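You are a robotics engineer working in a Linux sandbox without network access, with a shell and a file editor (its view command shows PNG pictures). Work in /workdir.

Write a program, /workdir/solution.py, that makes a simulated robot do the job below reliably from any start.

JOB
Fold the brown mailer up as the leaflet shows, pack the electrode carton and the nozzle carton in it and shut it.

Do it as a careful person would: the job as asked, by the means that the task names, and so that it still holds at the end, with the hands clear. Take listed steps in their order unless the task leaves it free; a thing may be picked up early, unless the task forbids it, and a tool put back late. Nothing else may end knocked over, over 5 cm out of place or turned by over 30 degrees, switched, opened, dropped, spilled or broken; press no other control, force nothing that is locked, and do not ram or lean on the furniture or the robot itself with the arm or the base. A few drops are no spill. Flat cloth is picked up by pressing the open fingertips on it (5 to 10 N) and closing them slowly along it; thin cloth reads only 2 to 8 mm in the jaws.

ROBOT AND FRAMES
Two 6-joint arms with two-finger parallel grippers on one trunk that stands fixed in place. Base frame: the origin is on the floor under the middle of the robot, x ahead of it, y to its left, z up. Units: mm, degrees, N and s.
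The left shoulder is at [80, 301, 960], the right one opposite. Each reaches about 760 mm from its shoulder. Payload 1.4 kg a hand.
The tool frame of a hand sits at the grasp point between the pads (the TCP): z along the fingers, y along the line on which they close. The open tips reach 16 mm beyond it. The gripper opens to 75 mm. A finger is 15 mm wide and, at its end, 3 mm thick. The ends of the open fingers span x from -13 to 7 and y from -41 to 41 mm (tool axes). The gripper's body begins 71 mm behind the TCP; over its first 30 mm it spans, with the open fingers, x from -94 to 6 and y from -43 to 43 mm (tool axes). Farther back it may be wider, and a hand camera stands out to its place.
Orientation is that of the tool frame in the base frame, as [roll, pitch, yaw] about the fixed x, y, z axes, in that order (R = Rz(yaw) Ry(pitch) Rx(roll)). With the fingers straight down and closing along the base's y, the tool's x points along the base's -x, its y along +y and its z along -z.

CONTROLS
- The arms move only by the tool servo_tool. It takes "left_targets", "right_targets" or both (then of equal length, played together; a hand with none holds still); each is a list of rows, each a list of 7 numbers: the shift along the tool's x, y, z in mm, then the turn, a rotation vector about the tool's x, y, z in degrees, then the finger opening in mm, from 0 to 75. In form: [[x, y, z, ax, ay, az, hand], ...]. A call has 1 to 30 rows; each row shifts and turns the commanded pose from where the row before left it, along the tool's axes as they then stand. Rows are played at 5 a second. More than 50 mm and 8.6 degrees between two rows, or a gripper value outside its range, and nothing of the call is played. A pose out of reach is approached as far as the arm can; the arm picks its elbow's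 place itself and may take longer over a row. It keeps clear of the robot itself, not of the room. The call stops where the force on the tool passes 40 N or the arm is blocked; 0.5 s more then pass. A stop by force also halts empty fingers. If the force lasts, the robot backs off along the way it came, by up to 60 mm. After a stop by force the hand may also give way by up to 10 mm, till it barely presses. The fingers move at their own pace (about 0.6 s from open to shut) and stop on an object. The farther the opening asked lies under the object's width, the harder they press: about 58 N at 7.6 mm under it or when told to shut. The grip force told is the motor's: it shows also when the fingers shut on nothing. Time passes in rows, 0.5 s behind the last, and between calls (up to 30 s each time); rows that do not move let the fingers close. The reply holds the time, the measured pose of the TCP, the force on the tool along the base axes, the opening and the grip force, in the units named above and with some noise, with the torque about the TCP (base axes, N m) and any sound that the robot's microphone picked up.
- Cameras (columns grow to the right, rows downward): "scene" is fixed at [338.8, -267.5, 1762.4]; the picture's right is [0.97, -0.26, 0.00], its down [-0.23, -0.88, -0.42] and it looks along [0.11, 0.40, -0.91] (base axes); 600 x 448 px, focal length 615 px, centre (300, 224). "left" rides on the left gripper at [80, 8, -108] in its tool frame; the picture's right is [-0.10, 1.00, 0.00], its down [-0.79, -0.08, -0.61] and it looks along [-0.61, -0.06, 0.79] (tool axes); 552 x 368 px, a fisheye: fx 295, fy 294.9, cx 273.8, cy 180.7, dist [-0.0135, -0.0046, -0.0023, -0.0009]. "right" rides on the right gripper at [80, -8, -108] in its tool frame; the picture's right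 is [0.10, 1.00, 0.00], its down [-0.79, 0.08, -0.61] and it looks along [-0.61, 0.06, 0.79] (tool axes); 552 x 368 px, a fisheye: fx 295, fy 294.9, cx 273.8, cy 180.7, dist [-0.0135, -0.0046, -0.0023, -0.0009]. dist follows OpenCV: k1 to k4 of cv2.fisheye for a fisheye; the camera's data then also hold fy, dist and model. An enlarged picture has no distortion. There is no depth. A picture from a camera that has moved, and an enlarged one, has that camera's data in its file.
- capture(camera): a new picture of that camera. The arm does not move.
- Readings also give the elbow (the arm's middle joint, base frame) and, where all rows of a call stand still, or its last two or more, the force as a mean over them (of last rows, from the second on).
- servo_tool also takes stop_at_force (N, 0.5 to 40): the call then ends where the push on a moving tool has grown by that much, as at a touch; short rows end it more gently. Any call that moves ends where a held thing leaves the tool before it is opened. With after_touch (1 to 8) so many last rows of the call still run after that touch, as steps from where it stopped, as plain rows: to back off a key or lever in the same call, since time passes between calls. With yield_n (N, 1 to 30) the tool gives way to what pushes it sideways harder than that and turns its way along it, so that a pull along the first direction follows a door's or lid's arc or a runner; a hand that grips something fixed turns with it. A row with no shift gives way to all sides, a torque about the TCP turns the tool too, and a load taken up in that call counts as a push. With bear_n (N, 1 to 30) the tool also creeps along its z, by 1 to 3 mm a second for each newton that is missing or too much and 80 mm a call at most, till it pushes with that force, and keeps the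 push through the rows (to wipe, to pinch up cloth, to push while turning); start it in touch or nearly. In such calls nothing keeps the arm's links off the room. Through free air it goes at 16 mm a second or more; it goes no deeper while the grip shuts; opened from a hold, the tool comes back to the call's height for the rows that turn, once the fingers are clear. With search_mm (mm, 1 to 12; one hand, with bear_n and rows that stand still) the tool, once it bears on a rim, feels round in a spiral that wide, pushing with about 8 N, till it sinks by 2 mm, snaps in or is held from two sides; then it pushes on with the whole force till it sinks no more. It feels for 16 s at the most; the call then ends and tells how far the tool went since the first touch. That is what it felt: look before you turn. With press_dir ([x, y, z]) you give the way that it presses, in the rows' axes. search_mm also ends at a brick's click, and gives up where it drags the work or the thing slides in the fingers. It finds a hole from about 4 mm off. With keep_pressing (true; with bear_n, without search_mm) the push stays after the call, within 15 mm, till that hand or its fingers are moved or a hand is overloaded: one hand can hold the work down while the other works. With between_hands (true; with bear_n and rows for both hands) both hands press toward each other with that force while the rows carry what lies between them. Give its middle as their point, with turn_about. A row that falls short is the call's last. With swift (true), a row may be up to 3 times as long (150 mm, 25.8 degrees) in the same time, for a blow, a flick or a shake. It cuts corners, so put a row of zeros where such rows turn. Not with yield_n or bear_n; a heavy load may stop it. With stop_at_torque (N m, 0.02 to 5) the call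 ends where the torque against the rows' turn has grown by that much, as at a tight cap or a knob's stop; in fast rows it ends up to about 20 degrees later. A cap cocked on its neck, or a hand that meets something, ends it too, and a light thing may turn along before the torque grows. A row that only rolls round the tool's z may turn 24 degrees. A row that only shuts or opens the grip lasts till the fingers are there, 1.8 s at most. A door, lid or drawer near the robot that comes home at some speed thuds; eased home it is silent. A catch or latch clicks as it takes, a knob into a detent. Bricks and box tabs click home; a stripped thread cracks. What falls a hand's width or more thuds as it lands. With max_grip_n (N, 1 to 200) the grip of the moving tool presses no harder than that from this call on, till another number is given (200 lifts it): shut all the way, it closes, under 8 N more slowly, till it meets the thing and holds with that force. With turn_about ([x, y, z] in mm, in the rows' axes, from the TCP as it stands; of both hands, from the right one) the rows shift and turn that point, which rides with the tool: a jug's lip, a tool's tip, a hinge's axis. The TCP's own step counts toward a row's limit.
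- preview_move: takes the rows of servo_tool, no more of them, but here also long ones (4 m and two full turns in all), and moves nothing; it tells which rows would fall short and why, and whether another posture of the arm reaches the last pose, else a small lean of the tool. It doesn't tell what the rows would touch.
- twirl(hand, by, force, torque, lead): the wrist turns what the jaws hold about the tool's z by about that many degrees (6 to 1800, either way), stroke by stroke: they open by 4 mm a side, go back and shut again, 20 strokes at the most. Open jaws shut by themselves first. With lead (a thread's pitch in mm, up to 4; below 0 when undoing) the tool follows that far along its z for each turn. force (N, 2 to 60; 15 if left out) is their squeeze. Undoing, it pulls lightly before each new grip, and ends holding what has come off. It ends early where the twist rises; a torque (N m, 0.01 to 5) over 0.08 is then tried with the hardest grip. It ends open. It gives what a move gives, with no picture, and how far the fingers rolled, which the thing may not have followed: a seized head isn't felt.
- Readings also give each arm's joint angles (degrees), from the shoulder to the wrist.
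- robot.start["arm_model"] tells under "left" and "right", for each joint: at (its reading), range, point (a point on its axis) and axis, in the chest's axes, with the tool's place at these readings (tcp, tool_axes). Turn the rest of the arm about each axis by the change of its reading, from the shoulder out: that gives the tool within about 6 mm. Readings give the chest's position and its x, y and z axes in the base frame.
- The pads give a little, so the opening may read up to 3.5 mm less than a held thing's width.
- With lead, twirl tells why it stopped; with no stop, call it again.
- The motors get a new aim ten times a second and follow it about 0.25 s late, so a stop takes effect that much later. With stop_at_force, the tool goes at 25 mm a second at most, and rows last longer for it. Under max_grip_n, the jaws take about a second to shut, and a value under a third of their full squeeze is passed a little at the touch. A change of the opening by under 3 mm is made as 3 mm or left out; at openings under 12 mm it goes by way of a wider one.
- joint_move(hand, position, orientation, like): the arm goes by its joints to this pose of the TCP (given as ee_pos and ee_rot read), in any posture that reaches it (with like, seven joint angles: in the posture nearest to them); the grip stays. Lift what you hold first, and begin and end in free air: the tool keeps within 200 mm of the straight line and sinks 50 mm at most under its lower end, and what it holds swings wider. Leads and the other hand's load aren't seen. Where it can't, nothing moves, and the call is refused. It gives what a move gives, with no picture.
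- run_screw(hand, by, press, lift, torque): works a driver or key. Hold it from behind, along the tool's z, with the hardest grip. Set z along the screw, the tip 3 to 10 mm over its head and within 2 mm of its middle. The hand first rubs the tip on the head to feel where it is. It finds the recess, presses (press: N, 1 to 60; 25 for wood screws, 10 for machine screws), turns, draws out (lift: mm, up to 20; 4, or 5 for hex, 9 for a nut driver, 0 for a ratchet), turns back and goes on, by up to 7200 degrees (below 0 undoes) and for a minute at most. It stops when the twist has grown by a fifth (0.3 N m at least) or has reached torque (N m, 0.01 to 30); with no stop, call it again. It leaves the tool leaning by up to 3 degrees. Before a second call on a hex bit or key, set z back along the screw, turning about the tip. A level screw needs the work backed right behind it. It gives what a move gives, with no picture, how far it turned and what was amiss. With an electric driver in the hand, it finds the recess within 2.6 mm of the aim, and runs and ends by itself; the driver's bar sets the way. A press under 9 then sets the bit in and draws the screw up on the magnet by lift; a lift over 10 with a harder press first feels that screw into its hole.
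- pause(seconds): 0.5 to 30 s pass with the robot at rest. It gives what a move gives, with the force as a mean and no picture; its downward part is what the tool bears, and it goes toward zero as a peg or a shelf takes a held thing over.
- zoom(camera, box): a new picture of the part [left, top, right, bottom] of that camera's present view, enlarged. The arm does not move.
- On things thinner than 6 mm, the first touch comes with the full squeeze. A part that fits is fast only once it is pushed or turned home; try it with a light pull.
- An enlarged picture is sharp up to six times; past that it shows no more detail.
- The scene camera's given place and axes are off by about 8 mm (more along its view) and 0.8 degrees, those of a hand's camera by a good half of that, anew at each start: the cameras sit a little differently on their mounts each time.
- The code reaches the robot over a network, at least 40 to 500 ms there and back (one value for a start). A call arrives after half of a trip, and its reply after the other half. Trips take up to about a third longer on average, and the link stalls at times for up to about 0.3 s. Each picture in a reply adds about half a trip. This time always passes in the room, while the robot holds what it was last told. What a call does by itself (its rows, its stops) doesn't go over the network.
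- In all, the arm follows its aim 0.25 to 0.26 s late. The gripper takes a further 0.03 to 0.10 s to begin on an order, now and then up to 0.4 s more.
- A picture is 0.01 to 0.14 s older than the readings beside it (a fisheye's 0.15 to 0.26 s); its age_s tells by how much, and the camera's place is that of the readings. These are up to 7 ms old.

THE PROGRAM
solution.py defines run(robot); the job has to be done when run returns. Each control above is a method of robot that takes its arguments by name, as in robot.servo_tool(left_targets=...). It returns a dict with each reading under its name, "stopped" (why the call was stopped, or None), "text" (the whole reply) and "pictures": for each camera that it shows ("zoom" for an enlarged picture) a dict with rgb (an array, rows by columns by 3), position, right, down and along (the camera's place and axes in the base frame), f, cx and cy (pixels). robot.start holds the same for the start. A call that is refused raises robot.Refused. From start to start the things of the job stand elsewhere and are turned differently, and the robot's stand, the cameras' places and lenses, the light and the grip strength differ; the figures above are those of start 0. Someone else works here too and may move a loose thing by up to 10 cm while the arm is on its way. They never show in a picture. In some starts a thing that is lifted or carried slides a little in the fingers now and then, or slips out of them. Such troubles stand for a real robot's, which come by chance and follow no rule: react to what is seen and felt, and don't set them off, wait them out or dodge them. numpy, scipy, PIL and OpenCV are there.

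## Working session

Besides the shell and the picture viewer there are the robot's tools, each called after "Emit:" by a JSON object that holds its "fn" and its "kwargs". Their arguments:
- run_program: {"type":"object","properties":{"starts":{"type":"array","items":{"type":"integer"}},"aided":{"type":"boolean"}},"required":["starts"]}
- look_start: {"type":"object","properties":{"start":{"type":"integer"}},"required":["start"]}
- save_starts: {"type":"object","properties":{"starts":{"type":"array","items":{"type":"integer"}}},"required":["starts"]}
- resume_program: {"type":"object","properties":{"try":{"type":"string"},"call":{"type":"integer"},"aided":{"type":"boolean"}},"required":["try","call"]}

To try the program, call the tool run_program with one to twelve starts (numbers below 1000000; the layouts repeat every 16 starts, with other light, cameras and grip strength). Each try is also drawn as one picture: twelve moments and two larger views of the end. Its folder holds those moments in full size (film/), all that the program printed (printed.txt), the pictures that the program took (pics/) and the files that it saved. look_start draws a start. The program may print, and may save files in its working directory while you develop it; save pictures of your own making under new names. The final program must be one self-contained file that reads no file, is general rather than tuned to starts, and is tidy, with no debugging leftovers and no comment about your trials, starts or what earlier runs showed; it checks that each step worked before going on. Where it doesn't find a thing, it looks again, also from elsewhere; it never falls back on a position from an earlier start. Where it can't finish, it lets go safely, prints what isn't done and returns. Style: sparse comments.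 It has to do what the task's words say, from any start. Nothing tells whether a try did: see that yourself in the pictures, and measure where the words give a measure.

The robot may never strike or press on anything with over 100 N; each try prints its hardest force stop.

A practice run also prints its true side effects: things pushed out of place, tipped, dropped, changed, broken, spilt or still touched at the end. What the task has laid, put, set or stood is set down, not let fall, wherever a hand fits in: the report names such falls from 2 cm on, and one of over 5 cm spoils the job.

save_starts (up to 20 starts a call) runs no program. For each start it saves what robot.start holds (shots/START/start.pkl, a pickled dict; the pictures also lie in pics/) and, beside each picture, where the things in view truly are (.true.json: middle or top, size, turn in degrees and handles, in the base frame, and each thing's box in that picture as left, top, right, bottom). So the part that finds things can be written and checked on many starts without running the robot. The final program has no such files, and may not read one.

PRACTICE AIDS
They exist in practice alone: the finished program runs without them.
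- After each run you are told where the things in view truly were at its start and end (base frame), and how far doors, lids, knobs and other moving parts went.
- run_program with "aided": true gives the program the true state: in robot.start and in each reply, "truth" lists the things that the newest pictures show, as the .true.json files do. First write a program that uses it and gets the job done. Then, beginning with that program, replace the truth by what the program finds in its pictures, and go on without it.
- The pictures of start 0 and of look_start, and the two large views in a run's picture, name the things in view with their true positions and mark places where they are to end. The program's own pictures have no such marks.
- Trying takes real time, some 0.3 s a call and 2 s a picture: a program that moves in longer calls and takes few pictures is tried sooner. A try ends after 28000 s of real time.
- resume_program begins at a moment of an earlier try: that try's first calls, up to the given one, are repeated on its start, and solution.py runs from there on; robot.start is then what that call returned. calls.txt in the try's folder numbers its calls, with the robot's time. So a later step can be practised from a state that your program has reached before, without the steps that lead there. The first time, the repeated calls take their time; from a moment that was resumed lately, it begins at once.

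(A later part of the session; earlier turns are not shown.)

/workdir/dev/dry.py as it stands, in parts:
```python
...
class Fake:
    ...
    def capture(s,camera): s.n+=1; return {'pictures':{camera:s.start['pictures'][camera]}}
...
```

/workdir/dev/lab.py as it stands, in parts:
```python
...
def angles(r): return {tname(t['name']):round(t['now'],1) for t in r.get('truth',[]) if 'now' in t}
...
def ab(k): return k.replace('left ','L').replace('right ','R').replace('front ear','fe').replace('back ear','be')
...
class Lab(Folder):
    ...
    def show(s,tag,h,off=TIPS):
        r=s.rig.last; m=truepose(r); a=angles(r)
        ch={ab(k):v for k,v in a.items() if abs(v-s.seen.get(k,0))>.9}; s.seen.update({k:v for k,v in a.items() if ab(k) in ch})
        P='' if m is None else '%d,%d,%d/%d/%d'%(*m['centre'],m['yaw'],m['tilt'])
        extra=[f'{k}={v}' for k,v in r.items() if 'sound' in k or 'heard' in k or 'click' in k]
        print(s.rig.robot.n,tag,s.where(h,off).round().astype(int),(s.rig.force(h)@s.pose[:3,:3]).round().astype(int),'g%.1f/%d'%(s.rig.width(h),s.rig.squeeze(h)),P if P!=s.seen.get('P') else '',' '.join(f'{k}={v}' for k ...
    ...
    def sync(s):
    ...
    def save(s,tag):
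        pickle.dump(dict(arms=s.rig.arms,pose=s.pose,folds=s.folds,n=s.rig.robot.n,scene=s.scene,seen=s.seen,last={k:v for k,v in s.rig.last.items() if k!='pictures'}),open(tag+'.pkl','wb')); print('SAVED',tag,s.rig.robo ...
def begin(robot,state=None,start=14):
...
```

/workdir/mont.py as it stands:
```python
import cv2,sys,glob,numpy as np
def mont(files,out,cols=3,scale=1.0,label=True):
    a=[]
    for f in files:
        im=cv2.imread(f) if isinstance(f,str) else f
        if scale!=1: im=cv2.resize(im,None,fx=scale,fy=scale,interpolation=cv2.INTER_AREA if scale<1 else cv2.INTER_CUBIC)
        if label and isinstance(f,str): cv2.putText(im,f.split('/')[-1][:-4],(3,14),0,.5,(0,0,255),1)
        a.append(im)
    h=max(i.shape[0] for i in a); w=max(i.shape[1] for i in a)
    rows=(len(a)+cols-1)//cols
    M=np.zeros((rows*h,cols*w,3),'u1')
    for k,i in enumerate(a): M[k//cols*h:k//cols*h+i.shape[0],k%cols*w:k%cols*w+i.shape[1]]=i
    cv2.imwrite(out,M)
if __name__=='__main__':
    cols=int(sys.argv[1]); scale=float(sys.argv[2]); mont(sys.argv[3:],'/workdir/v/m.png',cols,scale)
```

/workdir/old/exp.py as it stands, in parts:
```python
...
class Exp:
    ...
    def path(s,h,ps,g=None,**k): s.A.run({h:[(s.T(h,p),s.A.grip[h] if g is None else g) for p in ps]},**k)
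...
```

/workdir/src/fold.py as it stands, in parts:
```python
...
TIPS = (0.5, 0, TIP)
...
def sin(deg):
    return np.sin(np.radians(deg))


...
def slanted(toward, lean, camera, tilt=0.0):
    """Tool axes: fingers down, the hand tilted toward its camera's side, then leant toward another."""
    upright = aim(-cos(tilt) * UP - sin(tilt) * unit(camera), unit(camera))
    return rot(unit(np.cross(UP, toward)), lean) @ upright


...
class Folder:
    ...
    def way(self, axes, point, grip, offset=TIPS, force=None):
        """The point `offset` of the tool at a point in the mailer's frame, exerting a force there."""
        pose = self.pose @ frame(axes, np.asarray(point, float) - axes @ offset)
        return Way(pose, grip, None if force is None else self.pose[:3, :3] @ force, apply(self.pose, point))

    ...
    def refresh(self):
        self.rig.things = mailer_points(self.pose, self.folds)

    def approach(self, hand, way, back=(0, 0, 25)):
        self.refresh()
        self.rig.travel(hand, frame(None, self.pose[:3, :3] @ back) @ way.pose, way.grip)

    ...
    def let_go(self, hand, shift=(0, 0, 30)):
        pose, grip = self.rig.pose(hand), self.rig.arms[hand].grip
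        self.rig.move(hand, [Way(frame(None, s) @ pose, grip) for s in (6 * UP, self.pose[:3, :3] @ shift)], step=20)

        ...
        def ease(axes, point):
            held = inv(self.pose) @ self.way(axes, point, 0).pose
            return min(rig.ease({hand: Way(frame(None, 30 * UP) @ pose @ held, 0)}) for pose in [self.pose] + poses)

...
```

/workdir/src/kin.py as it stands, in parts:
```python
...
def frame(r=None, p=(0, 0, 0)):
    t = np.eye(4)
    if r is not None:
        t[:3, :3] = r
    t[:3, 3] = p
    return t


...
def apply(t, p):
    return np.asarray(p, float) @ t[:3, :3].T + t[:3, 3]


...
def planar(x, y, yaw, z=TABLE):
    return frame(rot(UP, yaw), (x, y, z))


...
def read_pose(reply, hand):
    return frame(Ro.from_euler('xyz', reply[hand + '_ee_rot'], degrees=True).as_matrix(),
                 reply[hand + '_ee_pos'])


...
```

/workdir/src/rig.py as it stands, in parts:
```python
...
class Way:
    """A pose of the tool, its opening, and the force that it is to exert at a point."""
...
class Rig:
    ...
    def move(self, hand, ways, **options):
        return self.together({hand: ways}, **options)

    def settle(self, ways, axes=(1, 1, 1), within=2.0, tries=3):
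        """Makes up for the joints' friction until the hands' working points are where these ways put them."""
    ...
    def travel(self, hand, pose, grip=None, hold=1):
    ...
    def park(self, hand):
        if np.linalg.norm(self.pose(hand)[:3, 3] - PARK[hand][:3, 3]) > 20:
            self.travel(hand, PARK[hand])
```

Emit:
{"fn": "resume_program", "kwargs": {"try": "053_start14", "call": 166, "aided": true}}

```text
start 14: the program ran to its end; ended at 445 s after 30 calls; force stops 1, the hardest at 42 N; side effects: none; picture: runs/054_start14/film.png
truly, at the start (base frame, mm): brown mailer middle [374.0, 60.0, 741.0], turned -86.0 degrees; electrode carton middle [340.0, 415.0, 748.0], turned 61.0 degrees; brown mailer inside top [378.0, 61.0, 743.0], turned -86.0 degrees; nozzle carton middle [440.0, -198.0, 748.0], turned 62.0 degrees; brown mailer left wall top middle [362.0, 211.0, 741.0], turned to -0.0 degrees (shut 90.0, open 0.0); brown mailer left outer wall middle [365.0, 178.0, 741.0], turned to -0.0 degrees (shut 90.0, open 0.0); brown mailer right front ear middle [303.0, -53.0, 741.0], turned to -0.0 degrees (shut 90.0, open 0.0); brown mailer left inner wall middle [360.0, 243.0, 741.0], turned to -0.0 degrees (shut 90.0, open 0.0); brown mailer left front ear middle [286.0, 161.0, 741.0], turned to -0.0 degrees (shut 90.0, open 0.0); brown mailer left back ear middle [445.0, 174.0, 741.0], turned to 0.0 degrees (shut 90.0, open 0.0); brown mailer front wall middle [293.0, 54.0, 741.0], turned to 0.0 degrees (shut 90.0, open 0.0); brown mailer right outer wall middle [383.0, -57.0, 741.0], turned to -0.0 degrees (shut 90.0, open 0.0); brown mailer right wall top middle [385.0, -90.0, 741.0], turned to -0.0 degrees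 (shut 90.0, open 0.0); brown mailer right inner wall middle [388.0, -122.0, 741.0], turned to -0.0 degrees (shut 90.0, open 0.0); brown mailer back wall middle [455.0, 67.0, 741.0], turned to -0.0 degrees (shut 90.0, open 0.0); brown mailer left lid wing middle [526.0, 171.0, 741.0], turned to 0.0 degrees (shut 90.0, open 0.0)
truly, at the end (base frame, mm): brown mailer middle [409.0, 0.0, 741.0], turned -89.0 degrees; electrode carton middle [340.0, 415.0, 748.0], turned 61.0 degrees; brown mailer inside top [413.0, 0.0, 743.0], turned -89.0 degrees; nozzle carton middle [401.0, -374.0, 748.0], turned 0.0 degrees; brown mailer right lid wing middle [467.0, -98.0, 851.0], turned to 0.4 degrees (shut 90.0, open 0.0); brown mailer left lid wing middle [465.0, 99.0, 850.0], turned to 0.2 degrees (shut 90.0, open 0.0); brown mailer right wall top middle [410.0, -85.0, 801.0], turned to 76.3 degrees (shut 90.0, open 0.0); brown mailer left wall top middle [409.0, 85.0, 801.0], turned to 82.7 degrees (shut 90.0, open 0.0); brown mailer right front ear middle [381.0, -85.0, 770.0], turned to 89.5 degrees (shut 90.0, open 0.0); brown mailer left front ear middle [379.0, 85.0, 770.0], turned to 89.4 degrees (shut 90.0, open 0.0); brown mailer right outer wall middle [410.0, -88.0, 771.0], turned to 89.7 degrees (shut 90.0, open 0.0); brown mailer left outer wall middle [408.0, 89.0, 771.0], turned to 89.6 degrees (shut 90.0, open 0.0); brown mailer right inner wall middle [410.0, -81.0, 773.0], turned to 102.8 degrees (shut 90.0, open 0.0); brown mailer left inner wall middle [409.0, 81.0, 773.0], turned to 96.6 degrees (shut 90.0, open 0.0); brown mailer left back ear middle [438.0, 85.0, 770.0], turned to 89.4 degrees (shut 90.0, open 0.0)
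truly, parts that move: brown mailer left wall top turns from 90 (shut) to 0 (open) degrees: -0 at the start, -0 to 90.5 on the way, 82.7 at the end; brown mailer left outer wall turns from 90 (shut) to 0 (open) degrees: -0 at the start, -0 to 90.4 on the way, 89.6 at the end; brown mailer right front ear turns from 90 (shut) to 0 (open) degrees: -0 at the start, -0 to 90 on the way, 89.5 at the end; brown mailer left inner wall turns from 90 (shut) to 0 (open) degrees: -0 at the start, -0 to 111.3 on the way, 96.6 at the end; brown mailer left front ear turns from 90 (shut) to 0 (open) degrees: -0 at the start, -0 to 90 on the way, 89.4 at the end; brown mailer left back ear turns from 90 (shut) to 0 (open) degrees: 0 at the start, 0 to 89.4 on the way, 89.4 at the end; brown mailer front wall turns from 90 (shut) to 0 (open) degrees: 0 at the start, 0 to 88.8 on the way, 88.8 at the end; brown mailer right outer wall turns from 90 (shut) to 0 (open) degrees: -0 at the start, -0 to 90.4 on the way, 89.7 at the end
171 hold [-42 -12   1] [-3 -3 28] g0.0/43  
172 hold [-40 -10   4] [-5 -5 27] g0.0/43  
173 hold [-40  -9   5] [-5 -4 20] g0.0/42  
175 down [219 -20   1] [0 3 8] g65.6/0  
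176 edge [207 -21   2] [10 -2  3] g66.4/4  
177 up [174 -21  68] [ 0  0 -1] g65.9/0  Rtop=8.6
178 off [218 -19  36] [-1  1 -1] g65.9/0  
edge at [211.4 -20.   10.1]
181 in [195  -8   4] [ 2  2 -1] g0.0/42  Rinner=4.0 Rtop=13.3 Router=1.7
183 rolled [69 -5 36] [ 3 -2  3] g39.7/1 408,0,741/-90/0 Rtop=99.3 Rinner=28.7 Router=90.4 Rfe=89.9 Rbe=89.9
184 deep [77 -1 15] [ 0 -1  4] g28.1/1  Rinner=58.8
185 pinch [79 -1 16] [0 1 2] g23.8/11 409,0,741/-90/0 Rinner=70.0 Router=89.3 Rtop=92.3
186 pinch [82 -1 16] [ 2 -1  1] g15.7/14  Rinner=99.5 Router=90.4 Rtop=72.0
187 pinch [85 -2 16] [1 1 2] g8.4/39  Rinner=110.3 Rtop=69.8
188 press [91 -7  6] [ 2 -3 32] g8.4/39 409,0,741/-89/0 Rtop=70.8
INTERRUPTED stopped in row 5 (right hand): the force on the tool passed its limit at 42 N (the readings are from after the stop); the commanded pose is now the measured one []
189 press [88  0 14] [ 2 -7 39] g8.6/39  Rinner=107.8 Rtop=72.4
191 open [85 -4 11] [-1  1  0] g25.7/0  Rinner=104.0 Rtop=75.1
192 away [ 84 -32  80] [-2  3 -1] g25.7/0  
SAVED tray 196
```

```bash
cd /workdir; python3 - <<'E'
import sys,pickle; sys.path.insert(0,'dev')
from lab import *
for run in ('053','054'):
  fh=open(glob.glob(f'runs/{run}*')[0]+'/states.pkl','rb')
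  while True:
    try: d=pickle.load(fh)
    except EOFError: break
    a=angles(d['last'])
    if d['n']>182 or 'heard' in d['last']: print(d['n'],d['last'].get('heard'),{ab(k):v for k,v in a.items() if k in('right top','right inner','right outer','front','back','right front ear')})
E
ls runs/054_start14/pics; python3 mont.py 1 1.5 $(ls runs/054_start14/pics/*zoom.png | tail -1)
```

```text
158 click {'Rfe': 84.6, 'front': 88.1, 'Router': 0.1, 'back': 88.0, 'Rtop': 0.1}
183 None {'Rtop': 99.3, 'Rinner': 28.7, 'Router': 90.4, 'Rfe': 89.9, 'front': 88.7, 'back': 88.7}
184 None {'Rinner': 58.8, 'Router': 90.4, 'Rfe': 89.9, 'Rtop': 99.3, 'front': 88.7, 'back': 88.7}
185 None {'Rinner': 70.0, 'Router': 89.3, 'Rfe': 89.4, 'Rtop': 92.3, 'front': 88.7, 'back': 88.7}
186 None {'Rinner': 99.5, 'Router': 90.4, 'Rfe': 89.9, 'Rtop': 72.0, 'front': 88.7, 'back': 88.7}
187 None {'Router': 90.0, 'Rinner': 110.3, 'Rfe': 89.5, 'Rtop': 69.8, 'front': 88.7, 'back': 88.7}
188 None {'Router': 90.3, 'Rinner': 109.4, 'Rfe': 89.8, 'Rtop': 70.8, 'front': 88.8, 'back': 88.7}
189 None {'Router': 90.3, 'Rinner': 107.8, 'Rfe': 89.8, 'Rtop': 72.4, 'front': 88.8, 'back': 88.7}
190 None {'Router': 90.3, 'Rinner': 107.9, 'Rfe': 89.8, 'Rtop': 72.2, 'front': 88.8, 'back': 88.7}
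191 None {'Router': 89.7, 'Rinner': 104.0, 'Rfe': 89.5, 'Rtop': 75.1, 'front': 88.8, 'back': 88.7}
192 None {'Rtop': 75.7, 'front': 88.8, 'Rfe': 89.5, 'Rinner': 103.4, 'Router': 89.7, 'back': 88.7}
193 None {'front': 88.8, 'back': 88.8, 'Rinner': 102.9, 'Rfe': 89.5, 'Router': 89.7, 'Rtop': 76.2}
194 None {'front': 88.8, 'back': 88.8, 'Rtop': 76.3, 'Rinner': 102.8, 'Rfe': 89.5, 'Router': 89.7}
195 None {'Rtop': 76.3, 'Rfe': 89.5, 'Router': 89.7, 'Rinner': 102.8}
196 None {'Rtop': 76.3, 'Rfe': 89.5, 'Router': 89.7, 'Rinner': 102.8}
212_zoom.json
212_zoom.png
213_zoom.json
213_zoom.png
226_zoom.json
226_zoom.png
245_zoom.json
245_zoom.png
```

View /workdir/v/m.png

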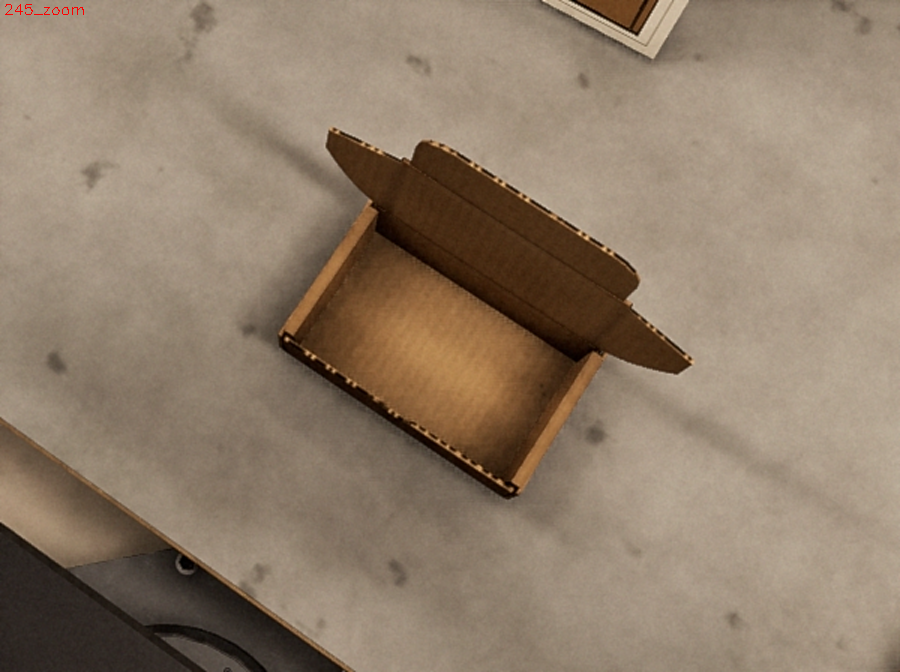

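```bash
cd /workdir; cat >> src/fold.py <<'E'

    def press_ridge(self, s):
        """The fingertips, set across the double wall's top, press its tab home."""
        hand, axes = END[s], slanted(-Y, 12, s * X)

        def at(z, press=0.0):
            return self.way(axes, (82.5 * s, -8, z), 0, force=-press * UP)

        self.approach(hand, at(68), back=(0, 0, 12))
        self.rig.settle({hand: at(68)}, within=1.5); self.show('over', hand)
        self.rig.move(hand, [at(62, 8), at(61, 24)], step=4, hold=4); self.show('ridge', hand)
        self.let_go(hand); self.show('off', hand)
E
cat > solution.py <<'E'
import sys; sys.path.insert(0,'/workdir/dev')
from lab import *
def run(robot):
    J=begin(robot,(54,196)); rig=J.rig; L,R=HANDS; J.sync()
    J.press_ridge(1); rig.park(R); J.press_ridge(-1); rig.park(L); J.sync(); J.save('tray')
E
python3 dev/dry.py 14 | grep -v "^[0-9]"
```

```text
SAVED tray 212
calls 18 time 29 cpu 1
```

Emit:
{"fn": "resume_program", "kwargs": {"try": "054_start14", "call": 196, "aided": true}}

```text
start 14: the program ran to its end; ended at 477 s after 16 calls; force stops 1, the hardest at 42 N; side effects: none; picture: runs/055_start14/film.png
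truly, at the start (base frame, mm): brown mailer middle [374.0, 60.0, 741.0], turned -86.0 degrees; electrode carton middle [340.0, 415.0, 748.0], turned 61.0 degrees; brown mailer inside top [378.0, 61.0, 743.0], turned -86.0 degrees; nozzle carton middle [440.0, -198.0, 748.0], turned 62.0 degrees; brown mailer left wall top middle [362.0, 211.0, 741.0], turned to -0.0 degrees (shut 90.0, open 0.0); brown mailer left outer wall middle [365.0, 178.0, 741.0], turned to -0.0 degrees (shut 90.0, open 0.0); brown mailer right front ear middle [303.0, -53.0, 741.0], turned to -0.0 degrees (shut 90.0, open 0.0); brown mailer left inner wall middle [360.0, 243.0, 741.0], turned to -0.0 degrees (shut 90.0, open 0.0); brown mailer left front ear middle [286.0, 161.0, 741.0], turned to -0.0 degrees (shut 90.0, open 0.0); brown mailer left back ear middle [445.0, 174.0, 741.0], turned to 0.0 degrees (shut 90.0, open 0.0); brown mailer front wall middle [293.0, 54.0, 741.0], turned to 0.0 degrees (shut 90.0, open 0.0); brown mailer right outer wall middle [383.0, -57.0, 741.0], turned to -0.0 degrees (shut 90.0, open 0.0); brown mailer right wall top middle [385.0, -90.0, 741.0], turned to -0.0 degrees (shut 90.0, open 0.0); brown mailer right inner wall middle [388.0, -122.0, 741.0], turned to -0.0 degrees (shut 90.0, open 0.0); brown mailer back wall middle [455.0, 67.0, 741.0], turned to -0.0 degrees (shut 90.0, open 0.0); brown mailer left lid wing middle [526.0, 171.0, 741.0], turned to 0.0 degrees (shut 90.0, open 0.0)
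truly, at the end (base frame, mm): brown mailer middle [410.0, 5.0, 742.0], turned -89.0 degrees; electrode carton middle [340.0, 415.0, 748.0], turned 61.0 degrees; brown mailer inside top [414.0, 6.0, 743.0], turned -89.0 degrees; nozzle carton middle [401.0, -374.0, 748.0], turned 0.0 degrees; brown mailer left lid wing middle [464.0, 105.0, 851.0], turned to 0.2 degrees (shut 90.0, open 0.0); brown mailer left wall top middle [409.0, 91.0, 800.0], turned to 95.0 degrees (shut 90.0, open 0.0); brown mailer right lid wing middle [468.0, -92.0, 851.0], turned to 0.4 degrees (shut 90.0, open 0.0); brown mailer left front ear middle [379.0, 90.0, 770.0], turned to 89.4 degrees (shut 90.0, open 0.0); brown mailer right wall top middle [412.0, -80.0, 800.0], turned to 94.9 degrees (shut 90.0, open 0.0); brown mailer left outer wall middle [409.0, 94.0, 771.0], turned to 89.5 degrees (shut 90.0, open 0.0); brown mailer right front ear middle [383.0, -80.0, 770.0], turned to 89.4 degrees (shut 90.0, open 0.0); brown mailer left inner wall middle [409.0, 87.0, 771.0], turned to 84.3 degrees (shut 90.0, open 0.0); brown mailer right outer wall middle [412.0, -83.0, 771.0], turned to 89.5 degrees (shut 90.0, open 0.0); brown mailer right inner wall middle [412.0, -76.0, 771.0], turned to 84.4 degrees (shut 90.0, open 0.0)
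truly, parts that move: brown mailer left wall top turns from 90 (shut) to 0 (open) degrees: -0 at the start, -0 to 95.4 on the way, 95 at the end; brown mailer left outer wall turns from 90 (shut) to 0 (open) degrees: -0 at the start, -0 to 89.6 on the way, 89.5 at the end; brown mailer right front ear turns from 90 (shut) to 0 (open) degrees: -0 at the start, -0 to 90 on the way, 89.4 at the end; brown mailer left inner wall turns from 90 (shut) to 0 (open) degrees: -0 at the start, -0 to 96.6 on the way, 84.3 at the end; brown mailer left front ear turns from 90 (shut) to 0 (open) degrees: -0 at the start, -0 to 89.4 on the way, 89.4 at the end; brown mailer left back ear turns from 90 (shut) to 0 (open) degrees: 0 at the start, 0 to 0 on the way, 0 at the end; brown mailer front wall turns from 90 (shut) to 0 (open) degrees: 0 at the start, 0 to 89.4 on the way, 89.4 at the end; brown mailer right outer wall turns from 90 (shut) to 0 (open) degrees: -0 at the start, -0 to 90.4 on the way, 89.5 at the end
201 over [82 -7 67] [0 0 0] g0.0/45  Rtop=80.7 Rinner=98.5 front=89.0 back=88.9
202 ridge [ 89 -12  58] [-1 -2 25] g0.0/44 410,-1,749/-89/5 Rtop=95.3 Rinner=83.9 Router=89.5
203 off [ 89 -11  90] [-1  0 -1] g0.0/45 410,-5,742/-90/0 
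208 over [-81  -7  66] [-1  0  0] g0.0/43  Ltop=84.3 Linner=95.0
209 ridge [-93 -10  58] [ 0 -1 27] g0.0/43 410,-4,753/-90/8 Ltop=95.4 Linner=83.9
210 off [-94  -9  89] [ 0  0 -1] g0.0/43 410,5,742/-89/0 
SAVED tray 212
```

```bash
cd /workdir; cat > dev/hist.py <<'E'
import sys,pickle; sys.path.insert(0,'/workdir/dev')
from lab import *
fh=open(glob.glob(f'/workdir/runs/{int(sys.argv[1]):03d}*')[0]+'/states.pkl','rb'); seen={}
while True:
    try: d=pickle.load(fh)
    except EOFError: break
    a=angles(d['last']); ch={ab(k):v for k,v in a.items() if abs(v-seen.get(k,-99))>.5}; seen.update({k:v for k,v in a.items() if ab(k) in ch})
    print(d['n'],round(d['last']['t']),d['last'].get('heard') or '',ch)
E
python3 dev/hist.py 55
```

```text
197 445  {'Rwing': 0.4, 'Lwing': 0.2, 'Rtop': 76.3, 'Ltop': 82.7, 'Rfe': 89.5, 'Lfe': 89.4, 'Router': 89.7, 'Louter': 89.6, 'Rinner': 102.8, 'Linner': 96.6, 'Rbe': 89.5}
198 449  {'lid': -3.1, 'front': 88.8, 'back': 88.8, 'tuck': 0.4}
199 450 click {'Rtop': 80.7, 'Rinner': 98.5}
200 451  {}
201 452  {}
202 455  {'Rtop': 95.3, 'Rinner': 83.9}
203 457  {}
204 461  {}
205 464  {}
206 466  {'Ltop': 84.3, 'Linner': 95.0}
207 467  {}
208 468  {}
209 471  {'Ltop': 95.4, 'Linner': 83.9, 'front': 89.4}
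210 473  {}
211 477  {}
212 477  {}
```

```bash
cd /workdir; cat >> src/fold.py <<'E'

    def pack(self, hand, start, y, width, height, lean):
        """Takes a carton across its width and sets it down lengthwise on the mailer's floor."""
        rig, s = self.rig, -SIDE[hand]
        goal = self.pose @ frame(rot(X, lean), (0, y, CARD + width / 2 * abs(sin(lean))))
        held = frame(slanted(X, 0, s * X, 10), (0, 0, height)) @ frame(None, -np.array(TIPS))
        start = max((start, start @ planar(0, 0, 180, 0)), key=lambda p: rig.ease({hand: Way(p @ held, 58)}))

        def over(pose, z, grip, press=0.0):
            return Way(frame(None, z * UP) @ pose @ held, grip, -press * UP)

        self.refresh()
        rig.travel(hand, over(start, 40, 0).pose, 62)
        rig.move(hand, [over(start, 0, 62)], hold=1); self.show('at', hand)
        rig.move(hand, [over(start, 0, 0)], hold=4, max_grip_n=25); self.show('grip', hand)
        turned = frame(goal[:3, :3], start[:3, 3])
        rig.move(hand, [over(start, 30, 0), over(turned, 90, 0), over(goal, 90, 0)], step=30, turn=8, hold=1); self.show('over', hand)
        rig.move(hand, [over(goal, 30, 0)], hold=1)
        extra = rig.settle({hand: over(goal, 30, 0)}, (1, 1, 0), 1.5)[hand]; self.show('in', hand)
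        goal = frame(None, extra) @ goal
        rig.move(hand, [over(goal, 0, 0, 3)], step=8, hold=1); self.show('put', hand)
        rig.move(hand, [over(goal, 0, width + 5)], hold=2, max_grip_n=200); self.show('open', hand)
        rig.move(hand, [over(goal, 22, width + 5), over(goal, 30, 0)], step=8, hold=2); self.show('up', hand)

    def nudge(self, hand, first, last):
        """Pushes the carton that lies in the middle toward the back wall."""
        axes = slanted(-Y, 8, -SIDE[hand] * X, 10)
        path = [(first, 35), (first, 11), (last, 11), (last - 8, 13), (last - 15, 85)]
        self.rig.move(hand, [self.way(axes, (0, y, z), 0) for y, z in path], step=8); self.show('nudged', hand)
E
cat >> dev/lab.py <<'E'
def carton(J,name):
    t=[t for t in J.rig.robot.capture(camera='scene').get('truth',[]) if t['name'].startswith(name)]
    if not t: return planar(*{'electrode':(340,415,61),'nozzle':(401,-374,0)}[name])
    print(name,apply(inv(J.pose),t[0]['centre']),t[0]['yaw'],t[0]['tilt'])
    return planar(*t[0]['centre'][:2],t[0]['yaw'])
E
cat > solution.py <<'E'
import sys; sys.path.insert(0,'/workdir/dev')
from lab import *
def run(robot):
    J=begin(robot,(55,212)); rig=J.rig; L,R=HANDS; J.sync()
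    J.pack(L,carton(J,'electrode'),3,38,6,3); J.nudge(L,-26,4); rig.park(L); J.sync(); carton(J,'electrode')
    J.pack(R,carton(J,'nozzle'),-17,36,9,-4); J.let_go(R,(0,5,60)); rig.park(R); J.sync(); carton(J,'electrode'); carton(J,'nozzle'); J.save('packed')
E
python3 dev/dry.py 14 | grep -v "^[0-9]"
```

```text
DRY: {'tuck': 0}
DRY: {'tuck': -14}
DRY: {'tuck': -14}
DRY: {'tuck': -13}
DRY: {'front': 4}
DRY: {'tuck': -6}
DRY: {'tuck': -20}
DRY: {'front': 4, 'tuck': -20}
DRY: {'tuck': -19}
DRY: {'tuck': -1}
SAVED packed 241
calls 31 time 55 cpu 1
```

```bash
cd /workdir; python3 - <<'E'
s=open('src/fold.py').read()
i=s.index("    def nudge(")
s=s[:i]+'''    def nudge(self, hand, first, last):
        """Draws the carton that lies in the middle toward the front wall."""
        axes = slanted(-Y, 20, -SIDE[hand] * X, 10)
        path = [(first - 5, 35), (first, 10), (last, 10), (last + 6, 13), (last - 12, 85)]
        self.rig.move(hand, [self.way(axes, (0, y, z), 0) for y, z in path], step=8); self.show('nudged', hand)
'''
s=s.replace("[over(goal, 22, width + 5), over(goal, 30, 0)], step=8, hold=2)","[Way(goal @ held @ frame(None, (0, 0, -z)), grip) for z, grip in ((22, width + 5), (30, 0))], step=8, hold=2)")
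s=s.replace("[over(start, 30, 0), over(turned, 90, 0), over(goal, 90, 0)]","[over(start, 30, 0), over(turned, 80, 0), over(self.pose @ frame(rot(X, lean), (0, y / 3, 0)), 80, 0)]")
s=s.replace("""        rig.move(hand, [over(goal, 30, 0)], hold=1)
        extra = rig.settle({hand: over(goal, 30, 0)}, (1, 1, 0), 1.5)[hand]""","""        near = over(goal @ frame(None, 28 * UP), 0, 0)
        rig.move(hand, [near], hold=1)
        extra = rig.settle({hand: near}, (1, 1, 0), 1.5)[hand]""")
open('src/fold.py','w').write(s)
E
cat > solution.py <<'E'
import sys; sys.path.insert(0,'/workdir/dev')
from lab import *
def run(robot):
    J=begin(robot,(55,212)); rig=J.rig; L,R=HANDS; J.sync()
    J.pack(L,carton(J,'electrode'),3,38,6,11); J.nudge(L,32,4); rig.park(L); J.sync(); carton(J,'electrode')
    J.pack(R,carton(J,'nozzle'),24,36,8,18); J.let_go(R,(0,-25,60)); rig.park(R); J.sync(); carton(J,'electrode'); carton(J,'nozzle'); J.save('packed')
E
python3 dev/dry.py 14
```

```text
216 at [-416  -64    6] [0 0 0] g66.0/0  
217 grip [-416  -64    6] [0 0 0] g0.0/0  
219 over [ 0  0 86] [0 0 0] g0.0/0  
220 in [ 0 -3 40] [0 0 0] g0.0/0  
221 put [ 0  2 13] [0 0 0] g0.0/0  
DRY: {'front': 3}
222 open [ 0  2 13] [0 0 0] g47.0/0  
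DRY: {'front': 5}
223 up [-5 -4 42] [0 0 0] g0.0/0  
224 nudged [ 0 -8 85] [0 0 0] g0.0/0  
230 at [374 -13   8] [0 0 0] g66.0/0  
231 grip [374 -13   8] [0 0 0] g0.0/0  
232 over [ 0  6 88] [0 0 0] g0.0/0  
233 in [ 0 13 43] [0 0 0] g0.0/0  
234 put [ 0 22 16] [0 0 0] g0.0/0  
235 open [ 0 22 16] [0 0 0] g45.0/0  
236 up [ 5 12 44] [0 0 0] g0.0/0  
SAVED packed 241
calls 31 time 54 cpu 2
```

Emit:
{"fn": "resume_program", "kwargs": {"try": "055_start14", "call": 212, "aided": true}}

```text
start 14: the program ran to its end; ended at 535 s after 29 calls; force stops 0; side effects: none; picture: runs/056_start14/film.png
truly, at the start (base frame, mm): brown mailer middle [374.0, 60.0, 741.0], turned -86.0 degrees; electrode carton middle [340.0, 415.0, 748.0], turned 61.0 degrees; brown mailer inside top [378.0, 61.0, 743.0], turned -86.0 degrees; nozzle carton middle [440.0, -198.0, 748.0], turned 62.0 degrees; brown mailer left wall top middle [362.0, 211.0, 741.0], turned to -0.0 degrees (shut 90.0, open 0.0); brown mailer left outer wall middle [365.0, 178.0, 741.0], turned to -0.0 degrees (shut 90.0, open 0.0); brown mailer right front ear middle [303.0, -53.0, 741.0], turned to -0.0 degrees (shut 90.0, open 0.0); brown mailer left inner wall middle [360.0, 243.0, 741.0], turned to -0.0 degrees (shut 90.0, open 0.0); brown mailer left front ear middle [286.0, 161.0, 741.0], turned to -0.0 degrees (shut 90.0, open 0.0); brown mailer left back ear middle [445.0, 174.0, 741.0], turned to 0.0 degrees (shut 90.0, open 0.0); brown mailer front wall middle [293.0, 54.0, 741.0], turned to 0.0 degrees (shut 90.0, open 0.0); brown mailer right outer wall middle [383.0, -57.0, 741.0], turned to -0.0 degrees (shut 90.0, open 0.0); brown mailer right wall top middle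 [385.0, -90.0, 741.0], turned to -0.0 degrees (shut 90.0, open 0.0); brown mailer right inner wall middle [388.0, -122.0, 741.0], turned to -0.0 degrees (shut 90.0, open 0.0); brown mailer back wall middle [455.0, 67.0, 741.0], turned to -0.0 degrees (shut 90.0, open 0.0); brown mailer left lid wing middle [526.0, 171.0, 741.0], turned to 0.0 degrees (shut 90.0, open 0.0)
truly, at the end (base frame, mm): brown mailer middle [392.0, 5.0, 741.0], turned -86.0 degrees; electrode carton middle [394.0, 7.0, 751.0], turned -86.0 degrees; brown mailer inside top [396.0, 6.0, 743.0], turned -86.0 degrees; nozzle carton middle [424.0, 3.0, 762.0], turned 94.0 degrees; brown mailer left lid wing middle [439.0, 108.0, 851.0], turned to 0.2 degrees (shut 90.0, open 0.0); brown mailer left wall top middle [386.0, 90.0, 800.0], turned to 94.7 degrees (shut 90.0, open 0.0); brown mailer right lid wing middle [453.0, -89.0, 851.0], turned to 0.4 degrees (shut 90.0, open 0.0); brown mailer right wall top middle [399.0, -79.0, 800.0], turned to 94.6 degrees (shut 90.0, open 0.0); brown mailer left outer wall middle [386.0, 94.0, 771.0], turned to 89.5 degrees (shut 90.0, open 0.0); brown mailer left inner wall middle [386.0, 87.0, 771.0], turned to 84.6 degrees (shut 90.0, open 0.0); brown mailer right outer wall middle [399.0, -83.0, 771.0], turned to 89.5 degrees (shut 90.0, open 0.0); brown mailer right inner wall middle [398.0, -76.0, 771.0], turned to 84.6 degrees (shut 90.0, open 0.0); brown mailer right back ear middle [428.0, -77.0, 770.0], turned to 89.4 degrees (shut 90.0, open 0.0)
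truly, parts that move: brown mailer left wall top turns from 90 (shut) to 0 (open) degrees: -0 at the start, -0 to 95.4 on the way, 94.7 at the end; brown mailer left outer wall turns from 90 (shut) to 0 (open) degrees: -0 at the start, -0 to 89.6 on the way, 89.5 at the end; brown mailer right front ear turns from 90 (shut) to 0 (open) degrees: -0 at the start, -0 to -0 on the way, -0 at the end; brown mailer left inner wall turns from 90 (shut) to 0 (open) degrees: -0 at the start, -0 to 96.6 on the way, 84.6 at the end; brown mailer left front ear turns from 90 (shut) to 0 (open) degrees: -0 at the start, -0 to -0 on the way, -0 at the end; brown mailer left back ear turns from 90 (shut) to 0 (open) degrees: 0 at the start, 0 to 0 on the way, 0 at the end; brown mailer front wall turns from 90 (shut) to 0 (open) degrees: 0 at the start, 0 to 89.4 on the way, 89.2 at the end; brown mailer right outer wall turns from 90 (shut) to 0 (open) degrees: -0 at the start, -0 to 89.7 on the way, 89.5 at the end
electrode [-411.3  -62.1    8. ] 61.0 0
216 at [-411  -61    8] [-1 -1  1] g61.8/0  
217 grip [-411  -62    8] [0 0 0] g37.8/23  
219 over [ 1 -1 87] [-3 -3 -1] g37.8/23  
220 in [-1 -5 42] [ 0  1 -1] g37.8/23  
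221 put [-2 -1 16] [-1 -2  9] g37.8/23 410,5,741/-89/0 
222 open [-1  2 14] [-2 -2  1] g42.7/0 408,6,741/-88/0 
223 up [-6 -3 43] [ 1  1 -1] g0.0/44  
224 nudged [ 0 -8 85] [ 0  1 -1] g0.0/45 390,5,741/-86/0 
electrode [-0.9  1.1 11. ] -87.0 0
nozzle [378.8 -15.5   8. ] 0.0 0
230 at [378 -14  11] [0 0 1] g61.6/0  
231 grip [378 -14  10] [0 0 0] g35.4/23  
232 over [-1  5 91] [ 1 -2 -1] g35.4/23  
233 in [-1 11 47] [1 0 1] g35.4/23  
234 put [ 1 16 28] [ 3 -8 25] g35.9/25  
235 open [ 1 20 26] [ 0 -4 14] g41.0/0 392,5,741/-86/0 
236 up [ 4 13 48] [-1  2 -1] g0.0/35  
electrode [-1.8  2.1 11. ] -86.0 0
nozzle [ 4.4 31.8 22. ] 94.0 46
SAVED packed 241
```

```bash
cd /workdir; python3 - <<'E'
s=open('src/fold.py').read()
i=s.index("    def nudge(")
s=s[:i]+'''    def nudge(self, hand):
        """The fingers spread between the back wall and the carton, which so moves toward the front."""
        axes = slanted(-Y, 20, -SIDE[hand] * X, 10)
        spread = [(36 - g / 4.5, 10 + g / 8, g) for g in range(12, 41, 4)]
        path = [(26, 38, 0), (36, 11, 0), (36, 10, 0), *spread, spread[-1], spread[-1]]
        self.rig.move(hand, [self.way(axes, (0, y, z), grip) for y, z, grip in path], step=8); self.show('nudged', hand)
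        self.rig.move(hand, [self.way(axes, (0, y, z), 20) for y, z in ((27, 15), (27, 16), (27, 17), (0, 85))], step=14)
'''
open('src/fold.py','w').write(s)
E
cat > solution.py <<'E'
import sys; sys.path.insert(0,'/workdir/dev')
from lab import *
def run(robot):
    J=begin(robot,(56,223)); rig=J.rig; L,R=HANDS
    J.nudge(L); rig.park(L); J.sync(); carton(J,'electrode')
    J.pack(R,carton(J,'nozzle'),25,36,7,18); J.let_go(R,(0,-25,60)); rig.park(R); J.sync(); carton(J,'electrode'); carton(J,'nozzle'); J.save('packed')
E
python3 dev/dry.py 14 | grep -B1 -A1 DRY
```

```text
224 nudged [ 0 27 15] [0 0 0] g44.0/0  
DRY: {'lid': 5, 'tuck': -2}
231 at [379 -16   7] [0 0 0] g66.0/0  
```

Emit:
{"fn": "resume_program", "kwargs": {"try": "056_start14", "call": 223, "aided": true}}

```text
start 14: the program ran to its end; ended at 537 s after 19 calls; force stops 0; side effects: none; picture: runs/057_start14/film.png
truly, at the start (base frame, mm): brown mailer middle [374.0, 60.0, 741.0], turned -86.0 degrees; electrode carton middle [340.0, 415.0, 748.0], turned 61.0 degrees; brown mailer inside top [378.0, 61.0, 743.0], turned -86.0 degrees; nozzle carton middle [440.0, -198.0, 748.0], turned 62.0 degrees; brown mailer left wall top middle [362.0, 211.0, 741.0], turned to -0.0 degrees (shut 90.0, open 0.0); brown mailer left outer wall middle [365.0, 178.0, 741.0], turned to -0.0 degrees (shut 90.0, open 0.0); brown mailer right front ear middle [303.0, -53.0, 741.0], turned to -0.0 degrees (shut 90.0, open 0.0); brown mailer left inner wall middle [360.0, 243.0, 741.0], turned to -0.0 degrees (shut 90.0, open 0.0); brown mailer left front ear middle [286.0, 161.0, 741.0], turned to -0.0 degrees (shut 90.0, open 0.0); brown mailer left back ear middle [445.0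, 174.0, 741.0], turned to 0.0 degrees (shut 90.0, open 0.0); brown mailer front wall middle [293.0, 54.0, 741.0], turned to 0.0 degrees (shut 90.0, open 0.0); brown mailer right outer wall middle [383.0, -57.0, 741.0], turned to -0.0 degrees (shut 90.0, open 0.0); brown mailer right wall top middle [385.0, -90.0, 741.0], turned to -0.0 degrees (shut 90.0, open 0.0); brown mailer right inner wall middle [388.0, -122.0, 741.0], turned to -0.0 degrees (shut 90.0, open 0.0); brown mailer back wall middle [455.0, 67.0, 741.0], turned to -0.0 degrees (shut 90.0, open 0.0); brown mailer left lid wing middle [526.0, 171.0, 741.0], turned to 0.0 degrees (shut 90.0, open 0.0)
truly, at the end (base frame, mm): brown mailer middle [413.0, 7.0, 741.0], turned -91.0 degrees; electrode carton middle [384.0, 1.0, 751.0], turned -90.0 degrees; brown mailer inside top [417.0, 7.0, 743.0], turned -91.0 degrees; nozzle carton middle [443.0, 3.0, 751.0], turned 90.0 degrees; brown mailer left lid wing middle [470.0, 104.0, 851.0], turned to 0.2 degrees (shut 90.0, open 0.0); brown mailer right lid wing middle [466.0, -93.0, 851.0], turned to 0.4 degrees (shut 90.0, open 0.0); brown mailer left wall top middle [414.0, 92.0, 800.0], turned to 94.7 degrees (shut 90.0, open 0.0); brown mailer right wall top middle [411.0, -79.0, 800.0], turned to 94.7 degrees (shut 90.0, open 0.0); brown mailer left outer wall middle [414.0, 95.0, 771.0], turned to 89.5 degrees (shut 90.0, open 0.0); brown mailer left inner wall middle [414.0, 88.0, 771.0], turned to 84.6 degrees (shut 90.0, open 0.0); brown mailer right outer wall middle [411.0, -82.0, 771.0], turned to 89.5 degrees (shut 90.0, open 0.0); brown mailer right inner wall middle [411.0, -75.0, 771.0], turned to 84.6 degrees (shut 90.0, open 0.0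)
truly, parts that move: brown mailer left wall top turns from 90 (shut) to 0 (open) degrees: -0 at the start, -0 to 95 on the way, 94.7 at the end; brown mailer left outer wall turns from 90 (shut) to 0 (open) degrees: -0 at the start, -0 to 89.5 on the way, 89.5 at the end; brown mailer right front ear turns from 90 (shut) to 0 (open) degrees: -0 at the start, -0 to -0 on the way, -0 at the end; brown mailer left inner wall turns from 90 (shut) to 0 (open) degrees: -0 at the start, -0 to 84.6 on the way, 84.6 at the end; brown mailer left front ear turns from 90 (shut) to 0 (open) degrees: -0 at the start, -0 to -0 on the way, -0 at the end; brown mailer left back ear turns from 90 (shut) to 0 (open) degrees: 0 at the start, 0 to 0 on the way, 0 at the end; brown mailer front wall turns from 90 (shut) to 0 (open) degrees: 0 at the start, 0 to 89.4 on the way, 89.2 at the end; brown mailer right outer wall turns from 90 (shut) to 0 (open) degrees: -0 at the start, -0 to 89.5 on the way, 89.5 at the end
224 nudged [ 1 30 17] [ 2  3 -1] g40.0/0 413,6,741/-90/0 lid=-1.5
electrode [  3. -21.  11.] -86.0 0
nozzle [380. -12.   8.] 0.0 0
231 at [379 -11  10] [-1 -2  1] g61.8/0  lid=-3.7 tuck=-0.6
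232 grip [379 -10  10] [0 1 1] g35.6/21  
233 over [ 0  4 91] [ 0 -2  0] g35.6/22  
234 in [ 0 13 48] [-1 -1  0] g35.6/22  
235 put [-2 27 23] [1 1 3] g35.4/21  
236 open [-2 24 22] [ 2 -2  0] g40.5/0 413,7,741/-91/0 
237 up [ 5 14 47] [-2  2 -1] g0.0/39  
electrode [  6.6 -28.9  11. ] -90.0 0
nozzle [ 3.4 30.1 11. ] 90.0 0
SAVED packed 242
```

```bash
cd /workdir; cat > dev/hist2.py <<'E'
import sys,pickle; sys.path.insert(0,'/workdir/dev')
from lab import *
fh=open(glob.glob(f'/workdir/runs/{int(sys.argv[1]):03d}*')[0]+'/states.pkl','rb'); seen={}
while True:
    try: d=pickle.load(fh)
    except EOFError: break
    print(d['n'],[(t['name'][:3],t['centre'],t['yaw'],t['tilt']) for t in d['last'].get('truth',[]) if 'tilt' in t], [np.round(read_pose(d['last'],h)[:3,3]-d['arms'][h].command[:3,3]) for h in HANDS])
E
python3 dev/hist2.py 57; ls runs/057_start14/pics runs/057_start14/film;  python3 mont.py 2 1.3 $(ls runs/057_start14/pics/*zoom.png | tail -2)
```

```text
224 [('bro', [413.0, 6.0, 741.0], -90.0, 0), ('ele', [392.0, 3.0, 751.0], -86.0, 0), ('noz', [401.0, -374.0, 748.0], 0.0, 0)] [array([ 2., -1.,  3.]), array([2., 0., 3.])]
225 [('bro', [413.0, 6.0, 741.0], -90.0, 0), ('ele', [392.0, 3.0, 751.0], -86.0, 0), ('noz', [401.0, -374.0, 748.0], 0.0, 0)] [array([-0., -1.,  2.]), array([2., 0., 3.])]
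226 [('bro', [413.0, 6.0, 741.0], -90.0, 0), ('ele', [392.0, 3.0, 751.0], -86.0, 0), ('noz', [401.0, -374.0, 748.0], 0.0, 0)] [array([-1.,  0.,  3.]), array([2., 0., 3.])]
227 [('bro', [413.0, 6.0, 741.0], -90.0, 0), ('ele', [392.0, 3.0, 751.0], -86.0, 0), ('noz', [401.0, -374.0, 748.0], 0.0, 0)] [array([-1.,  0.,  3.]), array([2., 0., 3.])]
228 [('bro', [413.0, 6.0, 741.0], -90.0, 0), ('ele', [392.0, 3.0, 751.0], -86.0, 0), ('noz', [401.0, -374.0, 748.0], 0.0, 0)] [array([-1.,  0.,  3.]), array([2., 0., 3.])]
229 [('bro', [413.0, 6.0, 741.0], -90.0, 0), ('ele', [392.0, 3.0, 751.0], -86.0, 0), ('noz', [401.0, -374.0, 748.0], 0.0, 0)] [array([-1.,  0.,  3.]), array([2., 0., 3.])]
230 [('bro', [413.0, 6.0, 741.0], -90.0, 0), ('ele', [392.0, 3.0, 751.0], -86.0, 0), ('noz', [401.0, -374.0, 748.0], 0.0, 0), ('par', [770.0, -370.0, 800.0], -94.0, 0)] [array([-1.,  0.,  3.]), array([1., 2., 3.])]
231 [('bro', [413.0, 6.0, 741.0], -90.0, 0), ('ele', [392.0, 3.0, 751.0], -86.0, 0), ('noz', [401.0, -374.0, 748.0], 0.0, 0), ('par', [770.0, -370.0, 800.0], -94.0, 0)] [array([-1.,  0.,  3.]), array([1., 1., 3.])]
232 [('bro', [413.0, 6.0, 741.0], -90.0, 0), ('ele', [392.0, 3.0, 751.0], -86.0, 0), ('noz', [401.0, -371.0, 748.0], 1.0, 0), ('par', [770.0, -370.0, 800.0], -94.0, 0)] [array([-1.,  0.,  3.]), array([2., 1., 3.])]
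233 [('bro', [413.0, 6.0, 741.0], -90.0, 0), ('ele', [392.0, 3.0, 751.0], -86.0, 0), ('noz', [416.0, 2.0, 830.0], 91.0, 17)] [array([-1.,  0.,  3.]), array([-2.,  0.,  5.])]
234 [('bro', [413.0, 6.0, 741.0], -90.0, 0), ('ele', [392.0, 3.0, 751.0], -86.0, 0), ('noz', [424.0, 3.0, 786.0], 91.0, 17)] [array([-1.,  0.,  3.]), array([-1.,  0.,  6.])]
235 [('bro', [413.0, 6.0, 741.0], -90.0, 0), ('ele', [403.0, 4.0, 762.0], -87.0, 47), ('noz', [441.0, 3.0, 762.0], 90.0, 20)] [array([-1.,  0.,  3.]), array([ 7.,  4., 11.])]
236 [('bro', [413.0, 7.0, 741.0], -91.0, 0), ('ele', [384.0, 1.0, 751.0], -90.0, 0), ('noz', [443.0, 3.0, 751.0], 90.0, 0)] [array([-0., -0.,  3.]), array([1., 2., 6.])]
237 [('bro', [413.0, 7.0, 741.0], -91.0, 0), ('ele', [384.0, 1.0, 751.0], -90.0, 0), ('noz', [443.0, 3.0, 751.0], 90.0, 0)] [array([-0., -0.,  3.]), array([0., 1., 4.])]
238 [('bro', [413.0, 7.0, 741.0], -91.0, 0), ('ele', [384.0, 1.0, 751.0], -90.0, 0), ('noz', [443.0, 3.0, 751.0], 90.0, 0)] [array([-0., -0.,  3.]), array([0., 1., 4.])]
239 [('bro', [413.0, 7.0, 741.0], -91.0, 0), ('ele', [384.0, 1.0, 751.0], -90.0, 0), ('noz', [443.0, 3.0, 751.0], 90.0, 0)] [array([-0., -0.,  3.]), array([ 4., -1.,  2.])]
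240 [('bro', [413.0, 7.0, 741.0], -91.0, 0), ('ele', [384.0, 1.0, 751.0], -90.0, 0), ('noz', [443.0, 3.0, 751.0], 90.0, 0)] [array([-0., -0.,  3.]), array([ 4., -1.,  2.])]
241 [('bro', [413.0, 7.0, 741.0], -91.0, 0), ('ele', [384.0, 1.0, 751.0], -90.0, 0), ('noz', [443.0, 3.0, 751.0], 90.0, 0)] [array([-0., -0.,  3.]), array([ 4., -1.,  2.])]
242 [('bro', [413.0, 7.0, 741.0], -91.0, 0), ('ele', [384.0, 1.0, 751.0], -90.0, 0), ('noz', [443.0, 3.0, 751.0], 90.0, 0)] [array([-0., -0.,  3.]), array([ 4., -1.,  2.])]
runs/057_start14/film:
00_477s.png
01_504s.png
02_504s.png
03_511s.png
04_511s.png
05_511s.png
06_511s.png
07_537s.png
08_537s.png
09_537s.png
10_537s.png
11_537s.png

runs/057_start14/pics:
284_zoom.json
284_zoom.png
285_scene.json
285_scene.png
286_scene.json
286_scene.png
297_zoom.json
297_zoom.png
298_scene.json
298_scene.png
299_scene.json
299_scene.png
```

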